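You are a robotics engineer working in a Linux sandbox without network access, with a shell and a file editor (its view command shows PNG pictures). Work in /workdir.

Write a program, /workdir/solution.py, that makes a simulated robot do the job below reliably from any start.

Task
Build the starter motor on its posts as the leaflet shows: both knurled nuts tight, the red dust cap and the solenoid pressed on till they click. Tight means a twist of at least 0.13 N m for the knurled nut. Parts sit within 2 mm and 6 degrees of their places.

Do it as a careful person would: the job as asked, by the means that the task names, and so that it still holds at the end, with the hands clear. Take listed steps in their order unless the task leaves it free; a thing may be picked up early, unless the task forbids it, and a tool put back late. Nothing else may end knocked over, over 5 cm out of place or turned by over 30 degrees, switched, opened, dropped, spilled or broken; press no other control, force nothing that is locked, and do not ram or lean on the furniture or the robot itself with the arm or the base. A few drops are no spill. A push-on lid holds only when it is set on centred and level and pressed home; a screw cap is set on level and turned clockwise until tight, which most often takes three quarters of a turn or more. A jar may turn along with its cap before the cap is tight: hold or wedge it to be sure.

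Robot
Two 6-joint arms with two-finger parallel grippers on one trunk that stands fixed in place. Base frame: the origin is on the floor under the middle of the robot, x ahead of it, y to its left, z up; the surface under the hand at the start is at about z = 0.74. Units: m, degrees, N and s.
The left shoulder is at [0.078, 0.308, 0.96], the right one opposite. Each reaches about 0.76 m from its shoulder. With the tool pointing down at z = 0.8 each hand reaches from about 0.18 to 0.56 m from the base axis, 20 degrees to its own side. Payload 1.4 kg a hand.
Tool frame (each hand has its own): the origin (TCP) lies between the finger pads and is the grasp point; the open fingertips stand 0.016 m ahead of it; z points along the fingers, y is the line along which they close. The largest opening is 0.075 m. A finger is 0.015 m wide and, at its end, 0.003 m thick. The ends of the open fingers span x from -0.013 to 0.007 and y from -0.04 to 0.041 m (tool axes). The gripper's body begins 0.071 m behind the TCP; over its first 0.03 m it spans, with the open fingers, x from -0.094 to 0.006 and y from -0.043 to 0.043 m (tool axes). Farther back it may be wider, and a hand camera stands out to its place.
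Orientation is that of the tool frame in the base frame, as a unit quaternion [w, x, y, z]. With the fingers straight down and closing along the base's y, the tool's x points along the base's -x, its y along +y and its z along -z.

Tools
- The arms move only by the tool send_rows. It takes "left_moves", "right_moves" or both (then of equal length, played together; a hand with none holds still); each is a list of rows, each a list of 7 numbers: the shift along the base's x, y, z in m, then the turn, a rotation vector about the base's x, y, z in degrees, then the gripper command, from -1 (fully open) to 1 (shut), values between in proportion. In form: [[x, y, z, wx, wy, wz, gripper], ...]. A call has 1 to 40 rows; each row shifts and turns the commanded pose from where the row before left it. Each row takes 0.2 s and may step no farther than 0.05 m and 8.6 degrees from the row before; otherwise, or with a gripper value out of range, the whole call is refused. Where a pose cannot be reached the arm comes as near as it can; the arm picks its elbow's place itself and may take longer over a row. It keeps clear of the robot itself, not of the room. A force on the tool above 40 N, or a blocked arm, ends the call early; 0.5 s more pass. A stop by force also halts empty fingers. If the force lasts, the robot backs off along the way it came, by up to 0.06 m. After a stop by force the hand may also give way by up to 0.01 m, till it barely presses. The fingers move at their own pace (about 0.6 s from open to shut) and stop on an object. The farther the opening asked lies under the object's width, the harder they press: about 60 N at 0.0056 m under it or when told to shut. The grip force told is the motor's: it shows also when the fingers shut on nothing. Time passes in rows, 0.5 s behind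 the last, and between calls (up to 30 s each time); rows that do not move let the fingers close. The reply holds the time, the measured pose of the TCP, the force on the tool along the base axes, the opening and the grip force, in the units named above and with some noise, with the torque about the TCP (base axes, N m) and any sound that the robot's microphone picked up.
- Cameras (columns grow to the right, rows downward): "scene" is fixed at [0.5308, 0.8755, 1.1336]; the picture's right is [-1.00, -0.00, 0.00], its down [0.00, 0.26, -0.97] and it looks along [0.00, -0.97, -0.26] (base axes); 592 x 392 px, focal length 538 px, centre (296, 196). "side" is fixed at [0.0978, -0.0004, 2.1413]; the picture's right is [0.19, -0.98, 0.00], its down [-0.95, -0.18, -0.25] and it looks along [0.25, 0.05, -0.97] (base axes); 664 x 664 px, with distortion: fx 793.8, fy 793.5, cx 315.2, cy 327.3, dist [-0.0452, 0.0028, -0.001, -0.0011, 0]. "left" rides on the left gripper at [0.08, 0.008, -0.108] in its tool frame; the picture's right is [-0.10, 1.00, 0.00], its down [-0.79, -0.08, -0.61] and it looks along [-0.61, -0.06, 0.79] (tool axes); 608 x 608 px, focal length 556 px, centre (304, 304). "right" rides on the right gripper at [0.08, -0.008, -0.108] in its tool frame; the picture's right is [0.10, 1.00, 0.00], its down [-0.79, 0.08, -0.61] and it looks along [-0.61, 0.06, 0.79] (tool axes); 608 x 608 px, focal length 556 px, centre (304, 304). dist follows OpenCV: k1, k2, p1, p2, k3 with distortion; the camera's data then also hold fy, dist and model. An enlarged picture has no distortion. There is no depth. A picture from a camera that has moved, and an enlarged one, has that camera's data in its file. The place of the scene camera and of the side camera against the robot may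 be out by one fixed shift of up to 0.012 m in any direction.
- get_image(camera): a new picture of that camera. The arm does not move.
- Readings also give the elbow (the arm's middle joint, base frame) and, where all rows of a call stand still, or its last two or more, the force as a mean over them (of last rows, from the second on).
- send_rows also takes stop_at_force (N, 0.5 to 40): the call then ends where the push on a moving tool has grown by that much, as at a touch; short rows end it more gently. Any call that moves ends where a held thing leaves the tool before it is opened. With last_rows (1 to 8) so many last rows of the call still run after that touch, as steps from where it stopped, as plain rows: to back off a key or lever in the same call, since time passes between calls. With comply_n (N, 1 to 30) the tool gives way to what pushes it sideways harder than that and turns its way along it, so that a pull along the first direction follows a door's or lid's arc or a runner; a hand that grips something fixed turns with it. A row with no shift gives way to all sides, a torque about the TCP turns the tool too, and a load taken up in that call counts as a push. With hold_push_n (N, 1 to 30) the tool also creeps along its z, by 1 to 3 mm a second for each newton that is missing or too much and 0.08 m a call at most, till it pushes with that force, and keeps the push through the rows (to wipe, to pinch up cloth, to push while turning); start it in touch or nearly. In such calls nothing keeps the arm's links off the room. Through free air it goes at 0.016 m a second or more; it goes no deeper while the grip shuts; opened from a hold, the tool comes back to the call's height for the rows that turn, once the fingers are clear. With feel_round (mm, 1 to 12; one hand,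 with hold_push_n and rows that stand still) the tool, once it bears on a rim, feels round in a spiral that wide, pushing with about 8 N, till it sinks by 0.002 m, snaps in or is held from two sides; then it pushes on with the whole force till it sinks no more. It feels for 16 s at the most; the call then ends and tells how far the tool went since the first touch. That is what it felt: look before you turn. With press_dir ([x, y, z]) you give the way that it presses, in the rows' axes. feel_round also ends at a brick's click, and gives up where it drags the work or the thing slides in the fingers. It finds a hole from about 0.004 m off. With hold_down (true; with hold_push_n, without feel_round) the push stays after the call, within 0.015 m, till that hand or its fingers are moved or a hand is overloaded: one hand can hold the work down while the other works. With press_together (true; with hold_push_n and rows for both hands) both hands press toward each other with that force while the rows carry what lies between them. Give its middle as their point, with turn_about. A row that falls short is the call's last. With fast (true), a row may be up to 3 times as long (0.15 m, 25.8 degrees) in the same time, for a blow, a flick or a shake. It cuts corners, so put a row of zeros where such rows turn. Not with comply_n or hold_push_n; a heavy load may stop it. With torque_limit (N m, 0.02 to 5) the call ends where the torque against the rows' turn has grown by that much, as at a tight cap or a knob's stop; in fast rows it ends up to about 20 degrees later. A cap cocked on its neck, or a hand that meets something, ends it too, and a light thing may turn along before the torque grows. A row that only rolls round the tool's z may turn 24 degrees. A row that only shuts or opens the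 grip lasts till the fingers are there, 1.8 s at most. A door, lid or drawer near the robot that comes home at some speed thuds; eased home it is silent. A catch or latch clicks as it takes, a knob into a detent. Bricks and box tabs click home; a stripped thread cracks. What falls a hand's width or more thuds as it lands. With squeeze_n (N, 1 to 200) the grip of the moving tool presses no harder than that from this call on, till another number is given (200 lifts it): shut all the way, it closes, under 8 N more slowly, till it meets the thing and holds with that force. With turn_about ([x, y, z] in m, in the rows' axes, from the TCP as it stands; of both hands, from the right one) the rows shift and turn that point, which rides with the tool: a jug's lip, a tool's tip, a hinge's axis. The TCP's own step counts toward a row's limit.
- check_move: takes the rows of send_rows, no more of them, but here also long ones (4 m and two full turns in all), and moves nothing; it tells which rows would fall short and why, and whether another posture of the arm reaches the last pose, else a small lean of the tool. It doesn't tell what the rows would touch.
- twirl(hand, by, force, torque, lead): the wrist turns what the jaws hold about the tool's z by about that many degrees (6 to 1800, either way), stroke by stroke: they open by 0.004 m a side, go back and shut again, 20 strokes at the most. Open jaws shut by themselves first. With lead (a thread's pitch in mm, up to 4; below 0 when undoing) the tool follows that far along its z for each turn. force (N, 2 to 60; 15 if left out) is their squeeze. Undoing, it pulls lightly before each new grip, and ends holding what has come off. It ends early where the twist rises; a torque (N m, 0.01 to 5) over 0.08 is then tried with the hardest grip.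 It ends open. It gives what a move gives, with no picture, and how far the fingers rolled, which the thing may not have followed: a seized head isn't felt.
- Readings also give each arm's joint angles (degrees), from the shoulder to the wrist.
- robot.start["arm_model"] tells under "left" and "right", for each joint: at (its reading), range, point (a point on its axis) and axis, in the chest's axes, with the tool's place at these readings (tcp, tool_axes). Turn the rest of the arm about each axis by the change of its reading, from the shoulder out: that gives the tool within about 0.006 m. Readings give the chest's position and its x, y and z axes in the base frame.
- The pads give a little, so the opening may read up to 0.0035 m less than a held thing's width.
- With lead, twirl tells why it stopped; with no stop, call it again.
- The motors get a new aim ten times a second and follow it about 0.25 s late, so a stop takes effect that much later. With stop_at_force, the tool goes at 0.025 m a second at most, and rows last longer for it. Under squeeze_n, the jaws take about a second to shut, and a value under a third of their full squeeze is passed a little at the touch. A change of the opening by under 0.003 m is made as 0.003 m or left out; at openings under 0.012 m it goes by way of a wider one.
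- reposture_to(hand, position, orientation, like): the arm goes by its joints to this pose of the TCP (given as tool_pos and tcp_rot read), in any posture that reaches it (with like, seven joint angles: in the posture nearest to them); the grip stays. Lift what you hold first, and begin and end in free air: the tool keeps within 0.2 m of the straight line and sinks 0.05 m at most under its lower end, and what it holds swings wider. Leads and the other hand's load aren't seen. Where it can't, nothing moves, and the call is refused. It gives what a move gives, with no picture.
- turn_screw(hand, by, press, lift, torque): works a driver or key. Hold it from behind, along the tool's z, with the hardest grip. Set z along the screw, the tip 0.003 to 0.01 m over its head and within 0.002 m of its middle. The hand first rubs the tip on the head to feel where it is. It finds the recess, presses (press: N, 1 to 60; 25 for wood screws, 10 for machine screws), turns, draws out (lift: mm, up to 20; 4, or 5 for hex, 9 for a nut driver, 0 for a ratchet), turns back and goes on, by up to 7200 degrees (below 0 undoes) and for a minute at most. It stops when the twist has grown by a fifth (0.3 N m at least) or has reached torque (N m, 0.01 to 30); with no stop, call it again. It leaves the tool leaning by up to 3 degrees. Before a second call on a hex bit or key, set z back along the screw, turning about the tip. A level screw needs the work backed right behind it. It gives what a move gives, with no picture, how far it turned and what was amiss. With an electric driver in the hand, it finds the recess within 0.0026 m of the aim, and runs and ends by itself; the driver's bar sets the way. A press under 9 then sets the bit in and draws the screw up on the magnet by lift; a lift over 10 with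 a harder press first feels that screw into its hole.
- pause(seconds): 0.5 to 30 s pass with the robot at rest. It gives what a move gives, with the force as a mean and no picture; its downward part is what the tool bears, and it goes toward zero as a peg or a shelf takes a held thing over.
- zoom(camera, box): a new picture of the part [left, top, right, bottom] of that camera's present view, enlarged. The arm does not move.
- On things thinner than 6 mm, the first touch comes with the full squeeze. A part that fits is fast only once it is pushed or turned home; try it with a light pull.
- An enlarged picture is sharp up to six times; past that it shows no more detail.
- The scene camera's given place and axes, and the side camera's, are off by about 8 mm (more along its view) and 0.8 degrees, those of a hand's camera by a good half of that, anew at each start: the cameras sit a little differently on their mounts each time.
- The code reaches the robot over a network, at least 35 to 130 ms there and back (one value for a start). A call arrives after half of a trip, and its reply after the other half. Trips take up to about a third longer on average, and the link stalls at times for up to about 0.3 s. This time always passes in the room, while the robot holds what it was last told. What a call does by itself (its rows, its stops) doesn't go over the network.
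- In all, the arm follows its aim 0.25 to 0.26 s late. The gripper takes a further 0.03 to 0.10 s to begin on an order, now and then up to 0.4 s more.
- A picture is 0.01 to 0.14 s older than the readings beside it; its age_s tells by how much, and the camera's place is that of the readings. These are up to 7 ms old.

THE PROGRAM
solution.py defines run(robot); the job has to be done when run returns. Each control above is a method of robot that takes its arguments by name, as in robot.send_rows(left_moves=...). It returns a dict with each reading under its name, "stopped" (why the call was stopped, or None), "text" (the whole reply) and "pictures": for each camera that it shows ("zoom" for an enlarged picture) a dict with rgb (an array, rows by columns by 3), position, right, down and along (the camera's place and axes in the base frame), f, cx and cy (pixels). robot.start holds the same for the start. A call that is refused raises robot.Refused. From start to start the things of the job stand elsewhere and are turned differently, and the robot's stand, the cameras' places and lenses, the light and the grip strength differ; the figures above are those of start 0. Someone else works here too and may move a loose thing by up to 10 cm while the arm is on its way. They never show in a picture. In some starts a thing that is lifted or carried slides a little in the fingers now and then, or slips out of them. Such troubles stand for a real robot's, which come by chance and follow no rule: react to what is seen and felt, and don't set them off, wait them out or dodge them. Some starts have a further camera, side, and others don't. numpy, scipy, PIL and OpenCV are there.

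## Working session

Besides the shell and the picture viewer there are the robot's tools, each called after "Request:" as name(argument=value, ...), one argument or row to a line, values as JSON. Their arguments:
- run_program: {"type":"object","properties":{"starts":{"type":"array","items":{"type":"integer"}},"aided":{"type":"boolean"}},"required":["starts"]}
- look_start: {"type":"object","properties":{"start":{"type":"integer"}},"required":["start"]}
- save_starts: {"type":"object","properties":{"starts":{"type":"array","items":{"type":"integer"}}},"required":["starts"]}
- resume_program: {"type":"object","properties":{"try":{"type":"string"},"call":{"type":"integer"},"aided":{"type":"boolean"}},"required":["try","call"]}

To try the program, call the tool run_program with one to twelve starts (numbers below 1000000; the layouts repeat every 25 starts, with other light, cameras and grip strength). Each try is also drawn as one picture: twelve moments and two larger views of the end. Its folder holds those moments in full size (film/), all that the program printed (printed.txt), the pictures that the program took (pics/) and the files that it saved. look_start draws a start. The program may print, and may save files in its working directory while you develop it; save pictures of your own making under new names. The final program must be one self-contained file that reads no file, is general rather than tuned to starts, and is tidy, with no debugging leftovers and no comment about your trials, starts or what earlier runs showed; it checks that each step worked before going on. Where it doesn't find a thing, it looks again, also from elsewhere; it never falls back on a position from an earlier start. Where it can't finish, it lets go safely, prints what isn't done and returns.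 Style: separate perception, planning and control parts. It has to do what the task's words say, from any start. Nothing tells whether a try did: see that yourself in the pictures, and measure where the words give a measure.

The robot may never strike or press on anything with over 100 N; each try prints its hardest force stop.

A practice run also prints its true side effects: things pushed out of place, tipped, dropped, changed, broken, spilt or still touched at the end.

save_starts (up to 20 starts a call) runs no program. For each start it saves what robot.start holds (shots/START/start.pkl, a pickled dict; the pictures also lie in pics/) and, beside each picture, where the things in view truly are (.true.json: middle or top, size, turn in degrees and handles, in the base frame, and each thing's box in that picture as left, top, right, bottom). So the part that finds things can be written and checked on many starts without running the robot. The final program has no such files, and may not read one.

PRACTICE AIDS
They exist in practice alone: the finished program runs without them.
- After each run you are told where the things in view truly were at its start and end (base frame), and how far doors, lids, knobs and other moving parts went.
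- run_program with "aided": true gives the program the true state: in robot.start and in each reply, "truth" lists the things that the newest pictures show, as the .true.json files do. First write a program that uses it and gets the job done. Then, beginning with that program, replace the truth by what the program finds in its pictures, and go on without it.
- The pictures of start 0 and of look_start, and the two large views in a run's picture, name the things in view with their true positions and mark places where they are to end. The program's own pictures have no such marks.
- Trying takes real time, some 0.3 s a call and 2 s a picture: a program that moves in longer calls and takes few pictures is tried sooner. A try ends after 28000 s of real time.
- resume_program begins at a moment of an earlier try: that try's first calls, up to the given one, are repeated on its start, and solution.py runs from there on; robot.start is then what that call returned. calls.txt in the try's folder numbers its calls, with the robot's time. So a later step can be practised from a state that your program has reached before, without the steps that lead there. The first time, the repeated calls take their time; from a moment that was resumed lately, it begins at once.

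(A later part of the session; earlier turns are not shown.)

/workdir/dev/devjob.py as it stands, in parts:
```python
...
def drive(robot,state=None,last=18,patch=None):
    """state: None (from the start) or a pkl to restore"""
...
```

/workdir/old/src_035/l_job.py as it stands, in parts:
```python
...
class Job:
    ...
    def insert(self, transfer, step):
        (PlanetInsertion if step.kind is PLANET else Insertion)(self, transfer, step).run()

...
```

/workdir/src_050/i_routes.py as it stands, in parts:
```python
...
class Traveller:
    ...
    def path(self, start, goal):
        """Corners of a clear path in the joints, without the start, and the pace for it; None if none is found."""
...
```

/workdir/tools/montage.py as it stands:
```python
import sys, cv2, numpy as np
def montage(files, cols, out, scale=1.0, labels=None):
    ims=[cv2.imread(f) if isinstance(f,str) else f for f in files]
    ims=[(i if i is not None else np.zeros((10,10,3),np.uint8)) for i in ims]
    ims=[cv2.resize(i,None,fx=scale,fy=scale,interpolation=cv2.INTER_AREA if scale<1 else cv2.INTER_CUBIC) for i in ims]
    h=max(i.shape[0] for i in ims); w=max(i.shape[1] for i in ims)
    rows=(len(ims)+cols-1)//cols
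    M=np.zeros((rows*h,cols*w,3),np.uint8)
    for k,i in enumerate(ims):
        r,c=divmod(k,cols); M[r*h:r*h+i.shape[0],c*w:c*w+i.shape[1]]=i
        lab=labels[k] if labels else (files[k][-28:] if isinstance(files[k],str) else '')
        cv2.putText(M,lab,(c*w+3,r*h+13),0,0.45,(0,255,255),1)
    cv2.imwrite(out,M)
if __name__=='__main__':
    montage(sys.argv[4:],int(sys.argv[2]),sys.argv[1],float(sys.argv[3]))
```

```bash
cd /workdir; cat src/p_job.py
```

```text
from o_insertion import *

ATTEMPTS, SEARCHES = 20, 6
SEAT_SIGHTS = (0, 0.7), (50, 0.55), (-40, 0.85), (-50, 0.5), (30, 0.8)


class Job:
    """Builds the motor step by step, and tries again where something goes wrong."""

    def __init__(self, robot):
        self.robot = robot
        self.calibration = Calibration(robot.start)
        self.world = World(self.calibration.bench())
        self.rig = Rig(robot, self.calibration)
        self.sight = Sight(robot, self.rig, self.calibration, self.world)
        self.mover = Mover(self.rig, self.calibration, self.world)
        self.scout = Scout(self)
        self.last_seen, self.nuts_tight = {}, False
        self.seat_sights = itertools.cycle(SEAT_SIGHTS)

    def holder(self):
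        return next((hand for hand in HANDS if self.rig.arms[hand].load), None)

    def way_to_fetch(self, step):
        """The first move for the handiest loose part of a step's kind, or else for another that is in its way."""
        world = self.world
        things = [thing for thing in world.loose if thing.kind is step.kind]
        things = [thing for thing in things if world.on_motor(thing.middle)] or things
        plans = [next_transfer(Site(Setting(world, thing), thing.T), step) for thing in things]
        transfer = min(plans, key=lambda plan: plan[1])[0]
        for thing in things:
            if transfer is None and not world.on_motor(thing.middle) and thing.score > CLEAR_CREDIT:
                transfer = awkward_move(world, thing, step)
        if transfer is None:
            world.doubt(things[0])
            raise Lost(step.kind, things[0].middle, "can't be gripped where it seems to lie")
        return transfer

    def plan(self, step, direct):
        """The next move toward doing a step. Unless it may be direct, a held part is set down first."""
        if hand := self.holder():
            here = InHand(self.world, hand, self.rig.arms[hand].load)
            transfer = (here.setting.thing.kind is step.kind and next_transfer(here, step, direct)[0]) or way_down(here)
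            if transfer is None:
                raise Stuck(f"there is no way to set the {here.setting.thing.kind.name} down")
        else:
            transfer = self.way_to_fetch(step)
        note("==", kind=transfer.target.thing.kind.name, hand=transfer.hand, cost=round(transfer.cost, 1), tilt=transfer.target.grips.tilt[transfer.give.index], lift=transfer.give.lift, direct=bool(transfer.target.step))
        return transfer

    def perform(self, skill):
        """Runs a skill. The pose of the hand at which one has failed is shunned from then on."""
        try:
            return skill.run()
        except Stuck:
            self.world.failed_tools.append((skill.hand, skill.planned))
            raise

    def look_at_seat(self, step):
        """Views of a step's seat from both hands, each time from other places."""
        kind, views, (aside, steepness) = step.kind, [], next(self.seat_sights)
        points = apply(self.world.seat(step), np.array([heading(a) * kind.shape.girth * 0.8 + EZ * kind.height for a in range(0, 360, 45)]))
        for hand in HANDS:
            def preference(lines):
                length = np.linalg.norm(lines, axis=1)
                return 4 * length + np.abs(lines[:, 2] / length + steepness) + lines @ heading(SIDE[hand] * (90 + aside)) / length

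            self.mover.park(other(hand))
            if self.mover.look_from(hand, points, (0.2, 0.25, 0.31), preference, self.world.motor()):
                views += self.sight.seat_views([hand], step)
        return views

    def check_seat(self, step, views):
        """Books a part as built if the views show it on its seat, and as loose if they show it near there."""
        world, kind, seat = self.world, step.kind, self.world.seat(step)
        if kind is NUT:
            seat = shifted(seat, EZ * (NutInsertion.THREAD - step.seat[2]) * MM)
        self.last_seen[kind] = seat[:3, 3]
        for again in (False, True):
            views = self.look_at_seat(step) if again or not views else views
            fit = self.sight.measure_seated(kind, seat, views)
            seen = any(view.anchored for view in views) and fit.score > 0.45 + 0.1 * (kind is PLANET) and credit_for(kind, fit, views, world.motor()) > 0.25
            note("after", views, [(kind.shape, fit.seen_at), (world.motor_shape(), [world.bench] * 2)], fit=fit, moved=motion_between(seat, fit.T, seat[:3, 3]), anchors=np.array([v.anchor_score for v in views]), paint=round(painted(kind, fit, views, world.motor()), 2))
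            if seen and is_seated(kind, fit.T, seat):
                world.built.append(Thing(kind, inv(world.bench) @ (fit.T if kind in LOOSELY_SEATED else seat)))
                if kind is PLANET:
                    world.turn_carrier(wrap(yaw_of(world.built[-1].middle), CARRIER.period))
                return True
        if seen:
            world.loose.append(Thing(kind, fit.T))
        return False

    def recover(self, trouble):
        """Takes both hands back into free air after a trouble."""
        note("TROUBLE", trouble=trouble)
        print(f"Trying again, since {trouble}.")
        if isinstance(trouble, Lost):
            self.last_seen[trouble.kind] = trouble.where
        try:
            for hand, arm in self.rig.arms.items():
                if arm.grip > 0.99 and not arm.load:
                    self.rig.let_go(hand, arm.width + 10 * MM)
                self.mover.back_out(hand)
            if isinstance(trouble, NoWay):
                with contextlib.suppress(NoWay):
                    self.mover.park_both()
        except Stuck as further:
            self.recover(further)

    def is_missing(self, kind):
        known = self.world.built + self.world.loose + [arm.load for arm in self.rig.arms.values() if arm.load]
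        return sum(thing.kind is kind for thing in known) < sum(step.kind is kind for step in STEPS)

    def find_again(self, step):
        """Looks for a lost part. Tells whether it has turned up on its seat."""
        where = self.last_seen.get(step.kind)
        if where is not None and np.linalg.norm((where - self.world.seat(step)[:3, 3])[:2]) < 0.03 and self.check_seat(step, []):
            return True
        if self.is_missing(step.kind):
            self.scout.search(step.kind, where)
        return False

    def build(self, step):
        """Puts a part on its seat, by way of the board where it has to be gripped anew."""
        kind, world, failures, searches = step.kind, self.world, 0, 0
        world.failed_tools = []
        for _ in range(ATTEMPTS):
            searches += self.is_missing(kind)
            if searches > SEARCHES:
                break
            try:
                for lost in [lost for lost in self.last_seen if lost is not kind and self.is_missing(lost)]:
                    self.scout.search(lost, self.last_seen.pop(lost))
                if self.is_missing(kind) and self.find_again(step):
                    return
                transfer = self.plan(step, direct=failures < 2)
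                if not self.holder():
                    failures = 0
                    self.perform(Picking(self, transfer))
                if transfer.target.step is None:
                    self.perform(SettingDown(self, transfer))
                elif self.check_seat(step, self.perform(INSERTIONS.get(kind, Insertion)(self, transfer))):
                    return
            except Stuck as trouble:
                failures += 1 + isinstance(trouble, BadGrip)
                self.recover(trouble)
        raise Stuck(f"the {kind.name} could not be put in its place")

    def set_carrier(self):
        """Turns the carrier back to its place, where putting on the planets has moved it."""
        for attempt in range(7):
            try:
                self.sight.measure_planets(self.look_at_seat(*steps_of(CARRIER)))
                if abs(self.world.carrier_turn) < 3.5 + 0.3 * attempt:
                    return
                self.perform(Nudging(self))
            except Stuck as trouble:
                self.recover(trouble)
        if abs(self.world.carrier_turn) > 6:
            raise Stuck("the planet carrier could not be turned to its place")

    def tighten(self):
        """Runs both nuts down before either is pulled tight, so that the bracket stays level."""
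        far, near = zip(steps_of(NUT), [thing for thing in self.world.built if thing.kind is NUT])
        for (step, nut), tight in ((far, False), (near, True), (far, True)):
            self.world.failed_tools = []
            for _ in range(8):
                try:
                    self.perform(Tightening(self, step, nut, tight))
                    break
                except Stuck as trouble:
                    self.recover(trouble)
            else:
                raise Stuck("a nut could not be tightened")
        self.nuts_tight = True

    def prepare(self):
        self.scout.calibrate(view_of(self.robot.start["pictures"]["scene"]))
        self.scout.survey([step.kind for step in STEPS])

    def assemble(self):
        for step in STEPS[len(self.world.built):]:
            self.build(step)
            if step is steps_of(PLANET)[-1]:
                self.set_carrier()
            if step is steps_of(NUT)[-1]:
                self.tighten()

    def stand_clear(self):
        """Sets down whatever is still held, and parks both hands."""
        for _ in range(4):
            try:
                if hand := self.holder():
                    transfer = way_down(InHand(self.world, hand, self.rig.arms[hand].load))
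                    if transfer:
                        self.perform(SettingDown(self, transfer))
                self.mover.park_both()
                return
            except Stuck as trouble:
                self.recover(trouble)

    def left_to_do(self):
        return [f"fit the {step.kind.name}" for step in STEPS[len(self.world.built):]] + ["tighten the nuts"] * (not self.nuts_tight)


def run(robot):
    job = Job(robot)
    try:
        job.prepare()
        job.assemble()
    except Stuck as trouble:
        print(f"Stopped, since {trouble}. Not done: {', '.join(job.left_to_do())}.")
    else:
        print("The starter motor is built.")
    job.stand_clear()
```

```bash
cd /workdir; head -c 600 runs/050_start89/calls.txt; echo; tail -n 130 runs/050_start89/calls.txt | cut -c1-110 | awk '{print}' | tail -n 60; cat dev/stub.py; cat dev/devjob.py
```

```text
1 3.2 s send_rows
2 4.9 s send_rows
3 5.0 s get_image
4 8.8 s send_rows
5 8.8 s get_image
6 11.6 s send_rows
7 11.6 s get_image
8 14.7 s send_rows
9 18.2 s send_rows
10 18.3 s get_image
11 23.2 s send_rows
12 23.3 s get_image
13 26.4 s send_rows
14 26.5 s get_image
15 29.9 s send_rows
16 30.0 s get_image
17 32.6 s send_rows
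18 32.6 s get_image
19 35.8 s send_rows
20 35.9 s get_image
21 39.4 s send_rows
22 41.0 s send_rows
23 41.0 s get_image
24 44.6 s send_rows
25 44.6 s get_image
26 47.2 s send_rows
27 47.3 s get_image
28 51.3 s send_rows
29 51.4 s get_image
30 55.6 s send_rows
31 55.6 s get_
549 1193.4 s send_rows
550 1193.5 s get_image
551 1195.9 s send_rows
552 1195.9 s get_image
553 1198.2 s send_rows
554 1198.2 s get_image
555 1231.6 s send_rows
556 1236.0 s send_rows
557 1236.1 s get_image
558 1236.2 s zoom
559 1238.5 s send_rows
560 1238.6 s get_image
561 1241.2 s send_rows
562 1241.3 s get_image
563 1243.3 s send_rows
564 1243.3 s get_image
565 1275.9 s send_rows
566 1276.0 s zoom
567 1279.4 s send_rows
568 1283.7 s send_rows
569 1283.7 s zoom
570 1289.1 s send_rows
571 1292.5 s send_rows
572 1292.5 s zoom
573 1295.8 s send_rows
574 1299.9 s send_rows
575 1300.0 s zoom
576 1305.2 s send_rows
577 1309.7 s send_rows
578 1309.7 s get_image
579 1309.8 s zoom
580 1311.9 s send_rows
581 1312.0 s get_image
582 1314.7 s send_rows
583 1314.7 s get_image
584 1318.0 s send_rows
585 1318.1 s get_image
586 1323.9 s send_rows
587 1324.0 s get_image
588 1326.2 s send_rows
589 1326.3 s get_image
590 1331.2 s send_rows
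591 1331.2 s get_image
592 1333.2 s send_rows
593 1333.3 s zoom
594 1336.1 s send_rows
595 1336.2 s zoom
596 1348.0 s send_rows
597 1352.4 s send_rows
598 1352.5 s get_image
599 1352.6 s zoom
600 1354.7 s send_rows
601 1354.8 s get_image
602 1357.2 s send_rows
603 1357.2 s get_image
604 1359.8 s send_rows
605 1359.9 s get_image
606 1379.5 s send_rows
607 1379.5 s zoom
608 1383.0 s send_rows
import sys
sys.path.insert(0, '/workdir/dev')
from devjob import drive
def run(robot):
    drive(robot)
"""The job with notes and overlay pictures, for practice runs."""
import sys,os,time,pickle,traceback
for p in ('src','dev','tools'): sys.path.insert(0,'/workdir/'+p)
from p_job import *
import devnote
from montage import montage
np.set_printoptions(precision=2,suppress=True,linewidth=200)
LOG=open('notes.txt','w')
def devlog(*w): print(*w,file=LOG,flush=True)
def draw(v,items,occ):
    im=(255*(v.rgb[:,:,::-1]/255.)**.75).astype(np.uint8).copy()
    for (sh,T),col in zip(items,((0,255,0),(255,0,255),(0,255,255))):
        P=seen_edges(sh,T,v,occ+[b for b in items if b[0] is not sh],most=1500)[0]
        for u in v.project(apply(T,P)): cv2.circle(im,(int((u[0]-.5)*16),int((u[1]-.5)*16)),10,col,-1,cv2.LINE_AA,4)
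    return im
class DevJob(Job):
    count=0
    def __init__(self,robot):
        super().__init__(robot); devnote.HOOK[0]=self.note
    def note(self,tag,views=(),shapes=(),**kw):
        self.count+=1; out=[]
        for k,x in kw.items():
            if k=='fit': out.append('score %s n %s'%(x.scores,x.counts.astype(int)))
            elif k in('moved','miss','sd'): out.append('%s %s'%(k,np.r_[x[:3]/MM,np.degrees(x[3:])]))
            else: out.append('%s %s'%(k,x))
        devlog('%3d %.1f'%(self.count,self.rig.reply['t']),tag,*out)
        if views:
            os.makedirs('n',exist_ok=True)
            ims=[draw(v,[(sh,Ts[i]) for sh,Ts in shapes],[]) for i,v in enumerate(views)]
            cv2.imwrite('n/%03d_%s.jpg'%(self.count,tag.replace(' ','_')),np.hstack(ims),[1,88])
            dump(self,'n/%03d.pkl'%self.count,views=list(views),shapes=[Ts for _,Ts in shapes])
BYNAME={k.name:k for k in KINDS}; BYNAME['starter armature']=ARMATURE
import copyreg
def kind_named(n): return BYNAME[n]
copyreg.pickle(Kind,lambda k:(kind_named,(k.name,)))
def unpack_view(d,jpg):
    v=View.__new__(View); v.__dict__=d; v.rgb=cv2.imdecode(jpg,1); v.paint_maps={}; v.hands=[]; v.__dict__.setdefault('balance',None); return v
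copyreg.pickle(View,lambda v:(unpack_view,({k:x for k,x in v.__dict__.items() if k not in('rgb','store','paint_maps','hands')},cv2.imencode('.jpg',np.ascontiguousarray(v.rgb),[1,96,cv2.IMWRITE_JPEG_SAMPLING_FACTOR,cv2.IMWRITE_JPEG_SAMPLING_FACTOR_444])[1])))
def dump(job,name,**more):
    w=job.world; sh=w._shape; w._shape=(-1,None)
    pickle.dump(dict(world=w,arms=job.rig.arms,cal=job.calibration.__dict__,lenses={h:View(np.zeros((8,8,3),np.uint8),v.f,v.centre,v.camera) for h,v in job.sight.lenses.items()},reply={k:v for k,v in job.rig.reply.items() if k!='pictures'},count=job.count,
        balances=job.sight.balances,table=job.scout.table,last_seen=job.last_seen,nuts_tight=job.nuts_tight,**more),open(name,'wb')); w._shape=sh
def restore(name,robot=None):
    d=pickle.load(open(name,'rb')); job=DevJob.__new__(DevJob); job.robot=robot; job.count=d['count']
    for v in d['lenses'].values(): v.rgb=np.zeros((608,608,3),np.uint8); v.size=np.array([608,608])
    job.calibration=Calibration.__new__(Calibration); job.calibration.__dict__=d['cal']; job.calibration.adopt(job.calibration.state)
    job.rig=Rig.__new__(Rig); job.rig.__dict__.update(robot=robot,calibration=job.calibration,reply=d['reply'],arms=d['arms'],heard='')
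    job.world=d['world']; job.sight=Sight.__new__(Sight); job.sight.__dict__.update(robot=robot,rig=job.rig,calibration=job.calibration,lenses=d['lenses'],world=job.world,balances=d.get('balances',{}))
    job.mover=Mover(job.rig,job.calibration,job.world); devnote.HOOK[0]=job.note; job.scout=Scout(job); job.scout.table=d.get('table'); job.last_seen=d.get('last_seen',{}); job.nuts_tight=d.get('nuts_tight',False)
    for k,x in World(np.eye(4)).__dict__.items(): job.world.__dict__.setdefault(k,x)
    for v in d.get('views',()): v.hands=job.sight.hands(v.posture.hand)
    job.saved=d; job.seat_sights=itertools.cycle(globals().get("SEAT_SIGHTS",())); return job
class Counting:
    """wraps the robot, counts calls"""
    def __init__(s,robot,n=0): s._r=robot; s.start=robot.start; s.Refused=robot.Refused; s.n=n; s.real=0; s.log=[]; s.job=None
    def __getattr__(s,k):
        f=getattr(s._r,k)
        def g(**kw):
            t=time.time(); r=f(**kw); s.n+=1; s.real+=time.time()-t; s.last=r
            s.log.append(dict(n=s.n,real=time.time()-t,call=k,kw=kw,reply={a:b for a,b in r.items() if a not in('pictures','truth')},postures=s.job and {h:a.posture for h,a in s.job.rig.arms.items()},aims=s.job and {h:(a.aim.copy(),a.way.copy()) for h,a in s.job.rig.arms.items()}))
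            return r
        return g
def drive(robot,state=None,last=18,patch=None):
    """state: None (from the start) or a pkl to restore"""
    import resource
    t0=time.time(); robot=Counting(robot)
    if state:
        job=restore(state,robot); robot.n=job.saved['call']; job.rig.take_reply(robot.start)
        for h in HANDS: job.rig.resync(h)
    else: job=DevJob(robot)
    robot.job=job
    def stamp(tag):
        dump(job,f'{tag}.pkl',call=robot.n); devlog('STEP',tag,'call',robot.n,'t %.0f real %.0f in calls %.0f cpu %.0f MB %d'%(job.rig.reply['t'],time.time()-t0,robot.real,time.process_time(),resource.getrusage(0).ru_maxrss//1000))
    class Enough(Exception): pass
    def build(step):
        i=len(job.world.built); stamp(f's{i}')
        if i>=last: raise Enough
        Job.build(job,step)
    def tighten(): stamp('nuts'); Job.tighten(job)
    def find(kinds,area):
        V=job.scout.views; before=list(job.world.loose); ok=Scout.find(job.scout,kinds,area); loose=job.world.loose; job.world.loose=before
        dump(job,'find%03d.pkl'%job.count,views=V,kinds=kinds,area=area); job.world.loose=loose
        devlog('FOUND',', '.join('%s %.2f %s t%.0f'%(t.kind.name,t.score,(t.middle/MM).round().astype(int),angle_between(t.T[:3,2],EZ)) for t in loose if t not in before)); return ok
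    job.build,job.tighten,job.scout.find=build,tighten,find
    try:
        if patch: patch(job)
        try:
            if not state: job.prepare()
            job.assemble(); devlog('DONE')
        except Stuck as trouble: devlog('GAVE UP',trouble,job.left_to_do()[:1]); dump(job,'crash.pkl',call=robot.n)
        job.stand_clear()
    except Enough: pass
    except Exception:
        devlog('CRASH',traceback.format_exc()); dump(job,'crash.pkl',call=robot.n)
    stamp('end'); pickle.dump(robot.log,open('log.pkl','wb'))
import glob,json
def views_of_run(run,cal):
    """all hand-camera pictures of a run (not resumed) with poses by a calibration"""
    d='/workdir/runs/'+run; L=pickle.load(open(d+'/log.pkl','rb')); files=[f for f in sorted(glob.glob(d+'/pics/*.png')) if '/000_' not in f]; out=[]; last=None
    for e in L:
        if e['call'] in('get_image','zoom'):
            f=files.pop(0); j=json.load(open(f[:-4]+'.json')); h=e['kw']['camera']
            if h not in HANDS: continue
            p=e.get('postures',{}).get(h) or Posture(h,joint_reading(last,h),0)
            v=View(cv2.imread(f)[:,:,::-1].copy(),j['f'],(j['cx'],j['cy']),cal.camera(p)); v.posture=p; v.width=last[h+'_width']; v.file=f; out.append(v)
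        elif 'left_width' in e['reply']: last=e['reply']
    return out
```

```bash
cd /workdir; cat src/i_routes.py
```

```text
from h_grasps import *

REGRIP_COST = 2.5
PATH_MARGIN, ARM_MARGIN = 22 * MM, 22 * MM
STROKE_STEP, NUT_OPENING, NUT_GRIP_LOW, NUT_HEADROOM = 5, 30 * MM, 164 * MM, 35 * MM
# With the elbow straighter than this, an arm does not keep to a fine path.
LEAST_ELBOW = 44


def resting_pose(kind, spot, tilt, azimuth, up=-EX):
    """A part on a spot of the ground, its axis tilted toward a heading, with one of its own sides turned up."""
    R = turn(EZ, azimuth) @ turn(EY, tilt) @ turn(EZ, 180 - yaw_of(up))
    T = pose(R, spot - R @ kind.shape.middle)
    return shifted(T, EZ * (spot[2] - apply(T, kind.shape.skin)[:, 2].min()))


def come_to_rest(world, kind, T):
    """The pose that a part takes when it is let go on the board."""
    middle, axis = apply(T, kind.shape.middle), T[:3, 2]
    tilt = min((0, kind.lying_tilt, 180), key=lambda tilt: abs(tilt - angle_between(axis, EZ)))
    T = turned_about(T, aligning(axis, turn(EZ, yaw_of(axis)) @ turn(EY, tilt)[:, 2]), middle)
    return shifted(T, EZ * (world.board_top - apply(T, kind.shape.skin)[:, 2].min()))


def staging_spots(world, thing, shunned):
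    """Spots on the board, clear of all and of some more bodies: one near each shoulder and one between them."""
    cells = np.stack(np.meshgrid(np.arange(-0.15, 0.15, 0.015), np.arange(-0.27, 0.28, 0.015)), -1).reshape(-1, 2)
    spots = np.c_[world.board + cells @ world.bench[:2, :2].T, np.full(len(cells), world.board_top)]
    size = thing.kind.shape.radius
    spots = spots[world.on_board(spots, -size - 8 * MM)]
    room = np.full(len(spots), 0.09)
    for shape, T in world.bodies(without=thing) + list(shunned):
        centres = apply(T, shape.patches()[0][:, 0])
        room = np.minimum(room, np.linalg.norm(spots[:, None, :2] - centres[:, :2], axis=2).min(1) - size - 6 * MM)
    spots, room = spots[room > 10 * MM], room[room > 10 * MM]
    reaches = [np.linalg.norm(spots[:, :2] - SHOULDER[:2] * [1, SIDE[hand]], axis=1) for hand in HANDS]
    wants = [np.abs(reaches[0] - 0.3), np.abs(reaches[1] - 0.3), np.maximum(*reaches)]
    return [spots[k] for k in {int(np.argmin(want - 1.5 * room)) for want in wants if len(spots)}]


def staging_poses(here, lying, shunned=()):
    """Poses to set a part down in, each with the pose in which it comes to rest. A squat part may be let go aslant."""
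    kind, poses = here.setting.thing.kind, []
    for spot in staging_spots(here.setting.world, here.setting.thing, shunned):
        if kind.stands:
            poses += [[resting_pose(kind, spot, 0, a)] * 2 for a in range(0, kind.period or 1, 30)]
        if kind.lying_tilt and lying:
            poses += [[resting_pose(kind, spot, kind.lying_tilt, a, here.up)] * 2 for a in range(0, 360, 45)]
        if isinstance(here, Site) and here.T[2, 2] < -0.6 and not kind.flips:
            poses += [[resting_pose(kind, spot, 180, 0)] * 2]
        if kind in (PLANET, NUT, CAP) and lying:
            poses += [[resting_pose(kind, spot, tilt, a) for tilt in (30, 0)] for a in range(0, 360, 45)]
    return poses


# A carry in one grip, from a source to a target. It leads on from the site where the part then rests.
Leg = namedtuple("Leg", "source target end")


def best_route(legs, starts, goals):
    """The first transfer of the cheapest chain of legs from one of some sites to one of some others, and its cost."""
    costs, settled = {leg: transfer_costs(leg.source, leg.target).min() for leg in legs}, {}
    while True:
        routes, live = {start: (0.0, []) for start in starts}, [leg for leg in legs if np.isfinite(costs[leg])]
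        for leg in live * 4:
            so_far, route = routes.get(leg.source, (np.inf, None))
            if so_far + REGRIP_COST + costs[leg] < routes.get(leg.end, (np.inf,))[0]:
                routes[leg.end] = so_far + REGRIP_COST + costs[leg], route + [leg]
        cost, route = min((routes[goal] for goal in goals if goal in routes), key=lambda found: found[0], default=(np.inf, None))
        if route is None or all(leg in settled for leg in route):
            return route and settled[route[0]], cost
        leg = next(leg for leg in route if leg not in settled)
        settled[leg] = best_transfer(leg.source, leg.target)
        costs[leg] = settled[leg].cost if settled[leg] else np.inf
        for other in live:
            if other not in settled and {other.source, other.target} & {leg.source, leg.target}:
                costs[other] = transfer_costs(other.source, other.target).min()


def legs_from(source, targets):
    """Legs from a source to some pairs of a site and the site that it leads on from, with the source's own grips."""
    return [Leg(source, site if site.grips is source.grips else Site(site.setting, site.T, site.step, source.grips), end)
            for site, end in targets if site is not source]


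def next_transfer(here, step, direct=True):
    """The next move of a part toward its seat, straight there or to a spot where it can be gripped better, and the
    cost of the whole route."""
    setting, held = here.setting, isinstance(here, InHand)
    world, thing = setting.world, setting.thing
    there = Site(setting, world.leaning(step, world.seat(step)), step)
    legs = legs_from(here, [(there, there)] * direct)
    transfer, cost = best_route(legs, [here], [there])
    if cost < (5 if held else 3) * REGRIP_COST:
        return transfer, cost
    stages = []
    for T, rest in staging_poses(here, held or here.T[2, 2] < 0.6 or not thing.kind.stands):
        site = Site(setting, T)
        stages.append((site, next((end for _, end in stages if np.allclose(end.T, rest)), site)))
    legs += legs_from(here, stages)
    for end in dict.fromkeys(end for _, end in stages):
        legs += legs_from(end, [(there, there)] + stages * bool(end.T[2, 2] < 0.9))
    transfer, cost = best_route(legs, [here], [there])
    grips = not held and (transfer is None or transfer.take.cost > 2.5) and spare_grips(here)
    if grips:
        anyhow = Site(setting, thing.T, grips=grips, tight=here.tight)
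        transfer, cost = best_route(legs + legs_from(anyhow, [(there, there)] + stages), [here, anyhow], [there])
    return transfer, cost


def way_down(here, shunned=()):
    """The cheapest way to set a part down anywhere on the board: upright, else lying, else aslant or from a little height."""
    world, thing = here.setting.world, here.setting.thing
    options = [[T for T, rest in staging_poses(here, lying, shunned) if T is rest] for lying in (False, True)]
    if thing.kind.grams < 100:
        places = list(itertools.product(staging_spots(world, thing, shunned), range(0, 360, 45)))
        options += [[resting_pose(thing.kind, spot, tilt, a, here.up) for spot, a in places] for tilt in (20, 35)]
    if isinstance(here, InHand):
        options += [[shifted(T, EZ * drop * MM) for T in options[1]] for drop in (7, 15)]
    for poses in options:
        sites = [Site(here.setting, T, grips=here.grips) for T in poses]
        transfer = best_route([Leg(here, site, site) for site in sites], [here], sites)[0]
        if transfer:
            return transfer
    return None


def rough_move(site):
    """The move that takes a part to the open board in any grip, even one that closes askew."""
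    most = np.interp(site.thing.kind.grams, (20, 300), (45, 15))
    grips = spare_grips(site, np.linspace(-most, most, 13))
    return way_down(Site(site.setting, site.T, grips=grips, tight=site.tight)) if grips else None


def clearing_move(world, thing, planner, tight=False):
    """The move that takes a neighbour out of the way of a part for whose site a planner finds no move as things lie."""
    def distance(rival):
        return np.linalg.norm((rival.middle - thing.middle)[:2]) + 0.1 * (not rival.kind.stands)

    rest = copy.copy(world)
    for rival in sorted((rival for rival in world.loose if rival is not thing and distance(rival) < 0.3), key=distance):
        rest.loose = [some for some in rest.loose if some is not rival]
        transfer = planner(Site(Setting(rest, thing), thing.T, tight=tight))
        if transfer:
            tools = transfer.source.tools(transfer.take.index), transfer.target.tools(transfer.give.index)
            shunned = [body for tool in tools for body in gripper_bodies(tool, FULL_OPENING) + [(CAMERA_BODY, tool)]]
            move = way_down(Site(Setting(world, rival), rival.T), shunned + [(thing.kind.shape, transfer.target.T), rival.body])
            if move:
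                return move
            rest.loose.append(rival)
    return None


def awkward_move(world, thing, step):
    """The first move for a part that has no plain way to its seat. The surer means are tried first."""
    def plain_move(site):
        return next_transfer(site, step)[0]

    roomy, tight = (Site(Setting(world, thing), thing.T, tight=tight) for tight in (False, True))
    return (clearing_move(world, thing, plain_move) or rough_move(roomy) or plain_move(tight) or rough_move(tight)
            or clearing_move(world, thing, rough_move) or clearing_move(world, thing, rough_move, tight=True))


def joint_steps(hand, a, b, reach, degrees):
    """Joint angles from a (left out) to b, in steps that move the tool by no more than reach and degrees."""
    count = 1
    while True:
        joints = np.linspace(a, b, count + 1)
        tools = [arm_chain(hand, q)[0] for q in joints]
        worst = max(max(d / reach, angle / degrees) for d, angle in map(gap, tools, tools[1:]))
        if worst <= 1:
            return joints[1:], tools[1:]
        count = max(count + 1, int(count * worst))


class Traveller:
    """An arm as the path planner sees it: its opening, what it holds, and the balls that cover the other arm."""

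    def __init__(self, world, hand, width, load, other):
        self.world, self.hand, self.width, self.load, self.other = world, hand, width, load, other
        self.obstacles = world.obstacles()

    def room(self, tools):
        room = np.minimum(self.obstacles.clearance(tools, self.width, self.width, self.load, PATH_MARGIN),
                          ground_clearance(self.world, tools, self.width))
        room = np.min([room, trunk_gap(self.hand, tools) + 10 * MM, self.obstacles.wrist_clearance(self.hand, tools)], 0)
        if self.load:
            points = transformed(tools @ self.load[1], self.load[0].skin[::15])
            room = np.minimum(room, (points[..., 2] - self.world.ground(points, 10 * MM)).min(1))
        return room

    def arm_gap(self, q):
        balls = arm_balls(self.hand, q)
        if self.load:
            middle = apply(arm_chain(self.hand, q)[0] @ self.load[1], self.load[0].middle)
            balls = np.vstack([balls[0], middle]), np.r_[balls[1], self.load[0].radius]
        return ball_gap(balls, self.other)

    def margin_of(self, corners):
        """The share of the wanted distance that a path keeps; less is wanted toward ends that are tight themselves."""
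        steps = [joint_steps(self.hand, a, b, 0.018, 6) for a, b in zip(corners, corners[1:])]
        joints = np.vstack([corners[:1]] + [joints for joints, _ in steps])
        tools = np.array([arm_chain(self.hand, corners[0])[0]] + [tool for _, tools in steps for tool in tools])
        way = np.r_[0, np.cumsum(np.linalg.norm(np.diff(tools[:, :3, 3], axis=0), axis=1))]

        def kept(values, margin):
            eased = np.minimum(values[0] + 0.15 * way, values[-1] + 0.15 * (way[-1] - way)) - 3 * MM
            return np.where(values < eased, values / margin, 1).min()

        share = kept(self.room(tools), PATH_MARGIN)
        return min(share, kept(np.array([self.arm_gap(q) for q in joints]), ARM_MARGIN)) if share > 0.3 else share

    def lifted(self, q, by):
        """The joints with the hand higher up: straight up where the arm reaches, else swung up from the shoulder."""
        above, margin = solve_joints(self.hand, raised(arm_chain(self.hand, q)[0], EZ * by))
        return above[0] if margin[0] > 4 else np.maximum(q - np.eye(6)[1] * by / (7 * MM), JOINT_LOW + 4)

    def path(self, start, goal):
        """Corners of a clear path in the joints, without the start, and the pace for it; None if none is found."""
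        heights = (0, 0.04, 0.08, 0.13, 0.19, 0.26)
        options = []
        for up, down, swing in itertools.product(heights, heights, (0, 15, 35)):
            corners = [start] + [self.lifted(start, up)] * (up > 0) + [self.lifted(goal, down)] * (down > 0) + [goal]
            if swing:
                k = 1 + (up > 0)
                middle = (corners[k - 1] + corners[k]) / 2 + np.array([0, -1, 0.4, 0, 0, 0]) * swing
                corners.insert(k, np.clip(middle, JOINT_LOW + 4, JOINT_HIGH - 4))
            options.append(np.array(corners))
        options.sort(key=lambda corners: np.abs(np.diff(corners, axis=0) * [1, 1.3, 1, 0.7, 0.7, 0.7]).max(1).sum())
        best, most = None, 0.35
        for corners in options:
            share = self.margin_of(corners)
            if share > 0.99:
                return corners[1:], 1.0
            if share > most + 0.05:
                best, most = (corners[1:], 0.5), share
        return best


def stroke_options(obstacles, axis, hand, tilt):
    """Tool poses all round a nut's axis, counterclockwise and twice over, and their costs for a hand."""
    R = leaning_tool(0, tilt)
    tool = pose(R, -R @ [-1.5, 0, 12] * MM)
    tool = raised(tool, EZ * (NUT_GRIP_LOW - apply(tool, gripper_points(np.array([18 * MM]))[0])[:, 2].min()))
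    tools = raised(spins(np.arange(0, 720, STROKE_STEP)) @ tool, axis)
    costs, joints = reach_cost(hand, tools), solve_joints(hand, tools)[0]
    usable = (costs < 2.5) & (joints[:, 2] > LEAST_ELBOW) & (obstacles.wrist_clearance(hand, tools) > 5 * MM)
    usable[usable] = obstacles.clearance(tools[usable], 18 * MM, NUT_OPENING, enough=3 * MM) > 1.5 * MM
    usable[1:] &= np.abs(np.diff(joints, axis=0)).max(1) < 4 * STROKE_STEP
    return tools, np.where(usable, costs, np.inf)


def best_stroke(world, axis, nut):
    """The hand and the clockwise tool poses of the best stroke round a nut's axis, and the pose to come in at."""
    options, obstacles = [], world.obstacles(without=nut)
    for hand, tilt in itertools.product(HANDS, range(0, 51, 10)):
        tools, costs = stroke_options(obstacles, axis, hand, tilt)
        headroom, failures = np.minimum(solve_joints(hand, raised(tools, EZ * NUT_HEADROOM))[1], 15), world.failures_near(hand, tools)
        for first in np.flatnonzero(np.isfinite(costs[:len(costs) // 2])):
            count = np.r_[np.isfinite(costs[first:first + 220 // STROKE_STEP + 1]), False].argmin()
            rows = np.arange(first, first + count)[::-1]
            if count * STROKE_STEP > 40 and headroom[rows].max() > 5:
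                merit = count * STROKE_STEP - 1.2 * tilt - 30 * costs[rows].mean() - 35 * failures[rows].max()
                options.append((merit, hand, tools[rows], headroom[rows].argmax()))
    return max(options, key=lambda option: option[0])[1:] if options else None


# A push on the side of a planet: the hand's pose with one fingertip a little behind the planet, the direction of
# the push, and the hand's straight way from there into free air.
Nudge = namedtuple("Nudge", "cost hand tool opening ahead way")
NUDGE_SLACK = 1.7 * MM


def nudge_options(world, planet, sense, count=4000):
    """Pushes on a planet that turn the carrier in a sense, from among many that are drawn at random. They lack their way."""
    rng, top = np.random.default_rng(0), apply(world.bench @ planet.T, EZ * PLANET.height)
    outward = unit((top - world.bench[:3, 3]) * [1, 1, 0])
    ahead, openings, sides = sense * cross(EZ, outward), rng.choice([45, 60, 72], count) * MM, rng.choice([-1, 1], count)
    skew, tilt, out, dip = rng.uniform((-40, 25, -7 * MM, 3.2 * MM), (40, 60, 2 * MM, 5 * MM), (count, 4)).T
    tools = np.array([pose(leaning_tool(*angles)) for angles in zip(yaw_of(outward) + skew, tilt * rng.choice([-1, 1], count))])
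    tips = top + np.outer(out, outward) - 12 * MM * ahead + np.outer(5.4 * MM * np.sin(np.radians(tilt)) - dip, EZ)
    tools[:, :3, 3] = tips - tools[:, :3, 2] * 16 * MM - tools[:, :3, 1] * (sides * (openings / 2 + 1.35 * MM))[:, None]
    own, rest = Obstacles([(PLANET.shape, world.bench @ planet.T)]), world.obstacles(without=planet)

    def room(obstacles, shift):
        return obstacles.clearance(raised(tools, shift * MM), openings, openings, enough=4 * MM)

    for _ in range(2):
        tools = raised(tools, np.outer(room(own, 0) - NUDGE_SLACK, ahead))
    fitting = (np.abs(room(own, 0) - NUDGE_SLACK) < 0.3 * MM) & (room(rest, 0) > MM)
    tools, openings = tools[fitting], openings[fitting]
    if fitting.any():
        spare = np.minimum(room(rest, 0), room(rest, 4 * ahead))
        gain = NUDGE_SLACK - np.max([room(own, ahead + miss) for miss in (EZ, 0.7 * outward, -0.7 * outward)], 0)
        for hand in HANDS:
            costs = reach_cost(hand, tools) + 2 * world.failures_near(hand, tools) + 2 * MM / np.maximum(spare, 1e-4) - 1.5 * gain / MM
            usable = (spare > 0.8 * MM) & (gain > 0.35 * MM) & (costs < 8) & (solve_joints(hand, tools)[0][:, 2] > LEAST_ELBOW)
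            for k in np.flatnonzero(usable & (rest.wrist_clearance(hand, tools) > 5 * MM)):
                yield Nudge(costs[k], hand, tools[k], openings[k], ahead, None)


def best_nudge(world, sense):
    options = [nudge for thing in world.built if thing.kind is PLANET for nudge in nudge_options(world, thing, sense)]
    obstacles = [world.obstacles()]
    for nudge in sorted(options, key=lambda nudge: nudge.cost)[:60]:
        way = way_out(nudge.hand, nudge.tool, nudge.opening, obstacles)[1]
        if way is not None:
            return nudge._replace(way=way)
    return None


def looking_tools(mount, distances):
    """Tool poses that put the origin in the free part of the hand camera's picture, and the lines of sight."""
    sight = mount[:3, :3] @ unit([0, -0.22, 1])
    tools, lines = [], []
    for elevation, azimuth in itertools.product((20, 30, 40, 50, 60, 70, 80), range(-180, 180, 15)):
        line = heading(azimuth) * math.cos(math.radians(elevation)) - EZ * math.sin(math.radians(elevation))
        R = frame_from(line, -heading(azimuth)) @ frame_from(sight, EX).T
        for roll, distance in itertools.product(range(-100, 101, 20), distances):
            rolled = turn(line, roll) @ R
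            tools.append(pose(rolled, -line * distance - rolled @ mount[:3, 3]))
            lines.append(line * distance)
    return np.array(tools), np.array(lines)


def best_viewpoint(traveller, choices, points, occluders, preference, start):
    """Joints from which a hand's camera sees some points well. preference gives a cost to each line of sight."""
    tools, lines = choices
    target = points.mean(0)
    tools = raised(tools, target)
    joints = solve_joints(traveller.hand, tools)[0]
    costs = reach_cost(traveller.hand, tools) + preference(lines) + np.abs(joints - start).max(1) / 250
    best, best_cost = None, np.inf
    order = np.argsort(costs)[:np.isfinite(costs).sum()]
    for batch in np.array_split(order, len(order) // 40 + 1):
        if not len(batch) or costs[batch[0]] > best_cost:
            break
        for k in batch[traveller.room(tools[batch]) >= PATH_MARGIN]:
            if costs[k] < best_cost and traveller.arm_gap(joints[k]) > ARM_MARGIN + 10 * MM:
                cost = costs[k] + 3 * hidden(target - lines[k], points, occluders).mean()
                if cost < best_cost:
                    best, best_cost = joints[k], cost
    return best
```

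```bash
cd /workdir; cat > solution.py <<'E'
import sys
sys.path.insert(0, '/workdir/dev')
from devjob import drive
def run(robot):
    drive(robot, last=7)
E
```

```text
(no output)
```

Request:
run_program(
  starts=[89],
)

```text
start 89: the program ran to its end; ended at 654 s after 397 calls; force stops 0; side effects: none; picture: runs/051_start89/film.png
truly, at the start (base frame, m): pinion drive middle [0.587, -0.008, 0.773], turned -81.0 degrees; shift fork middle [0.537, 0.079, 0.76], turned 85.0 degrees; ring gear middle [0.631, 0.275, 0.75], turned -85.0 degrees; planet carrier middle [0.622, -0.149, 0.773], turned -59.0 degrees; planet gear middle [0.638, -0.072, 0.744], turned 168.0 degrees; planet gear middle [0.276, 0.005, 0.744], turned -175.0 degrees; planet gear middle [0.412, -0.115, 0.756], turned 114.0 degrees; gear cover plate middle [0.303, 0.225, 0.758], turned 111.0 degrees; starter armature middle [0.478, 0.412, 0.791], turned -55.0 degrees; field frame middle [0.593, 0.195, 0.792], turned 98.0 degrees; brush plate middle [0.401, 0.239, 0.759], turned -68.0 degrees; end bracket middle [0.339, 0.371, 0.763], turned 45.0 degrees; solenoid plunger middle [0.52, -0.083, 0.774], turned -64.0 degrees; return spring middle [0.335, 0.119, 0.763], turned 123.0 degrees; knurled nut middle [0.275, -0.082, 0.746], turned 27.0 degrees; knurled nut middle [0.319, 0.044, 0.758], turned -117.0 degrees
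truly, at the end (base frame, m): pinion drive middle [0.427, 0.105, 0.785], turned -27.0 degrees; shift fork middle [0.427, 0.078, 0.807], turned -91.0 degrees; ring gear middle [0.428, 0.105, 0.817], turned 121.0 degrees; planet carrier middle [0.427, 0.106, 0.79], turned 30.0 degrees; planet gear middle [0.421, 0.094, 0.819], turned -119.0 degrees; planet gear middle [0.441, 0.106, 0.819], turned 111.0 degrees; planet gear middle [0.421, 0.117, 0.819], turned -6.0 degrees; gear cover plate middle [0.303, 0.225, 0.758], turned 111.0 degrees; starter armature middle [0.478, 0.412, 0.791], turned -55.0 degrees; field frame middle [0.593, 0.195, 0.792], turned 98.0 degrees; brush plate middle [0.401, 0.239, 0.759], turned -68.0 degrees; end bracket middle [0.339, 0.371, 0.762], turned 45.0 degrees; solenoid plunger middle [0.52, -0.083, 0.774], turned -64.0 degrees; return spring middle [0.335, 0.119, 0.763], turned 123.0 degrees; knurled nut middle [0.275, -0.082, 0.746], turned 27.0 degrees; knurled nut middle [0.319, 0.044, 0.758], turned -117.0 degrees
```

```bash
cd /workdir; cp solution_050.py solution.py; grep -n "FOUND\|STEP\|==\|TROUBLE" runs/051_start89/notes.txt | cut -c1-700; ls runs/051_start89
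```

```text
61:FOUND field frame 0.74 [597 195 791] t0, dust cap 0.84 [366 -32 757] t0, armature 0.78 [481 412 790] t0, ring gear 0.75 [634 275 749] t0, brush plate 0.74 [403 239 758] t0, solenoid 0.74 [ 362 -214  765] t107, pinion drive 0.78 [590  -9 772] t0, gear cover plate 0.76 [305 225 758] t0, end bracket 0.76 [341 371 761] t23, solenoid plunger 0.74 [522 -84 774] t0, shift fork 0.71 [539  78 759] t0, planet carrier 0.62 [ 625 -150  773] t0, knurled nut 0.92 [321  44 757] t0, planet gear 0.92 [640 -74 743] t0, planet gear 0.89 [ 414 -116  755] t0, return spring 0.77 [338 118 761] t0, planet gear 0.66 [277   5 743] t0, knurled nut 0.74 [277 -82 745] t180
62:STEP s0 call 48 t 116 real 118 in calls 70 cpu 48 MB 367
63: 61 116.5 == kind pinion drive hand right cost 3.2 tilt 60.0 lift 0.009000000000000001 direct True
81:STEP s1 call 78 t 168 real 207 in calls 153 cpu 54 MB 367
82: 79 167.9 == kind shift fork hand left cost 2.7 tilt 20.0 lift 0.0 direct False
89: 86 216.0 == kind shift fork hand left cost 2.5 tilt 0.0 lift 0.008 direct True
105:STEP s2 call 130 t 256 real 311 in calls 244 cpu 67 MB 367
106:102 255.8 == kind ring gear hand left cost 1.9 tilt 50.0 lift 0.0 direct False
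114:110 290.6 == kind ring gear hand left cost 2.5 tilt -30.0 lift 0.002 direct True
128:STEP s3 call 175 t 348 real 437 in calls 359 cpu 78 MB 367
129:124 348.5 == kind planet carrier hand right cost 2.8 tilt 60.0 lift 0.026000000000000002 direct True
142:STEP s4 call 200 t 396 real 496 in calls 409 cpu 87 MB 367
143:137 396.3 == kind planet gear hand left cost 4.4 tilt -15.0 lift 0.01 direct True
165:STEP s5 call 251 t 467 real 588 in calls 490 cpu 97 MB 367
166:159 466.9 == kind planet gear hand left cost 4.8 tilt -20.0 lift 0.01 direct True
189:STEP s6 call 293 t 525 real 675 in calls 570 cpu 105 MB 368
190:182 524.9 == kind planet gear hand right cost 2.9 tilt 50.0 lift 0.0 direct False
197:189 563.5 == kind planet gear hand left cost 3.7 tilt -15.0 lift 0.01 direct True
241:STEP s7 call 397 t 654 real 866 in calls 743 cpu 122 MB 368
242:STEP end call 397 t 654 real 866 in calls 743 cpu 122 MB 368
calls.txt
end.pkl
film
film.png
find060.pkl
log.pkl
n
notes.txt
pics
printed.txt
s0.pkl
s1.pkl
s2.pkl
s3.pkl
s4.pkl
s5.pkl
s6.pkl
s7.pkl
solution.py
```

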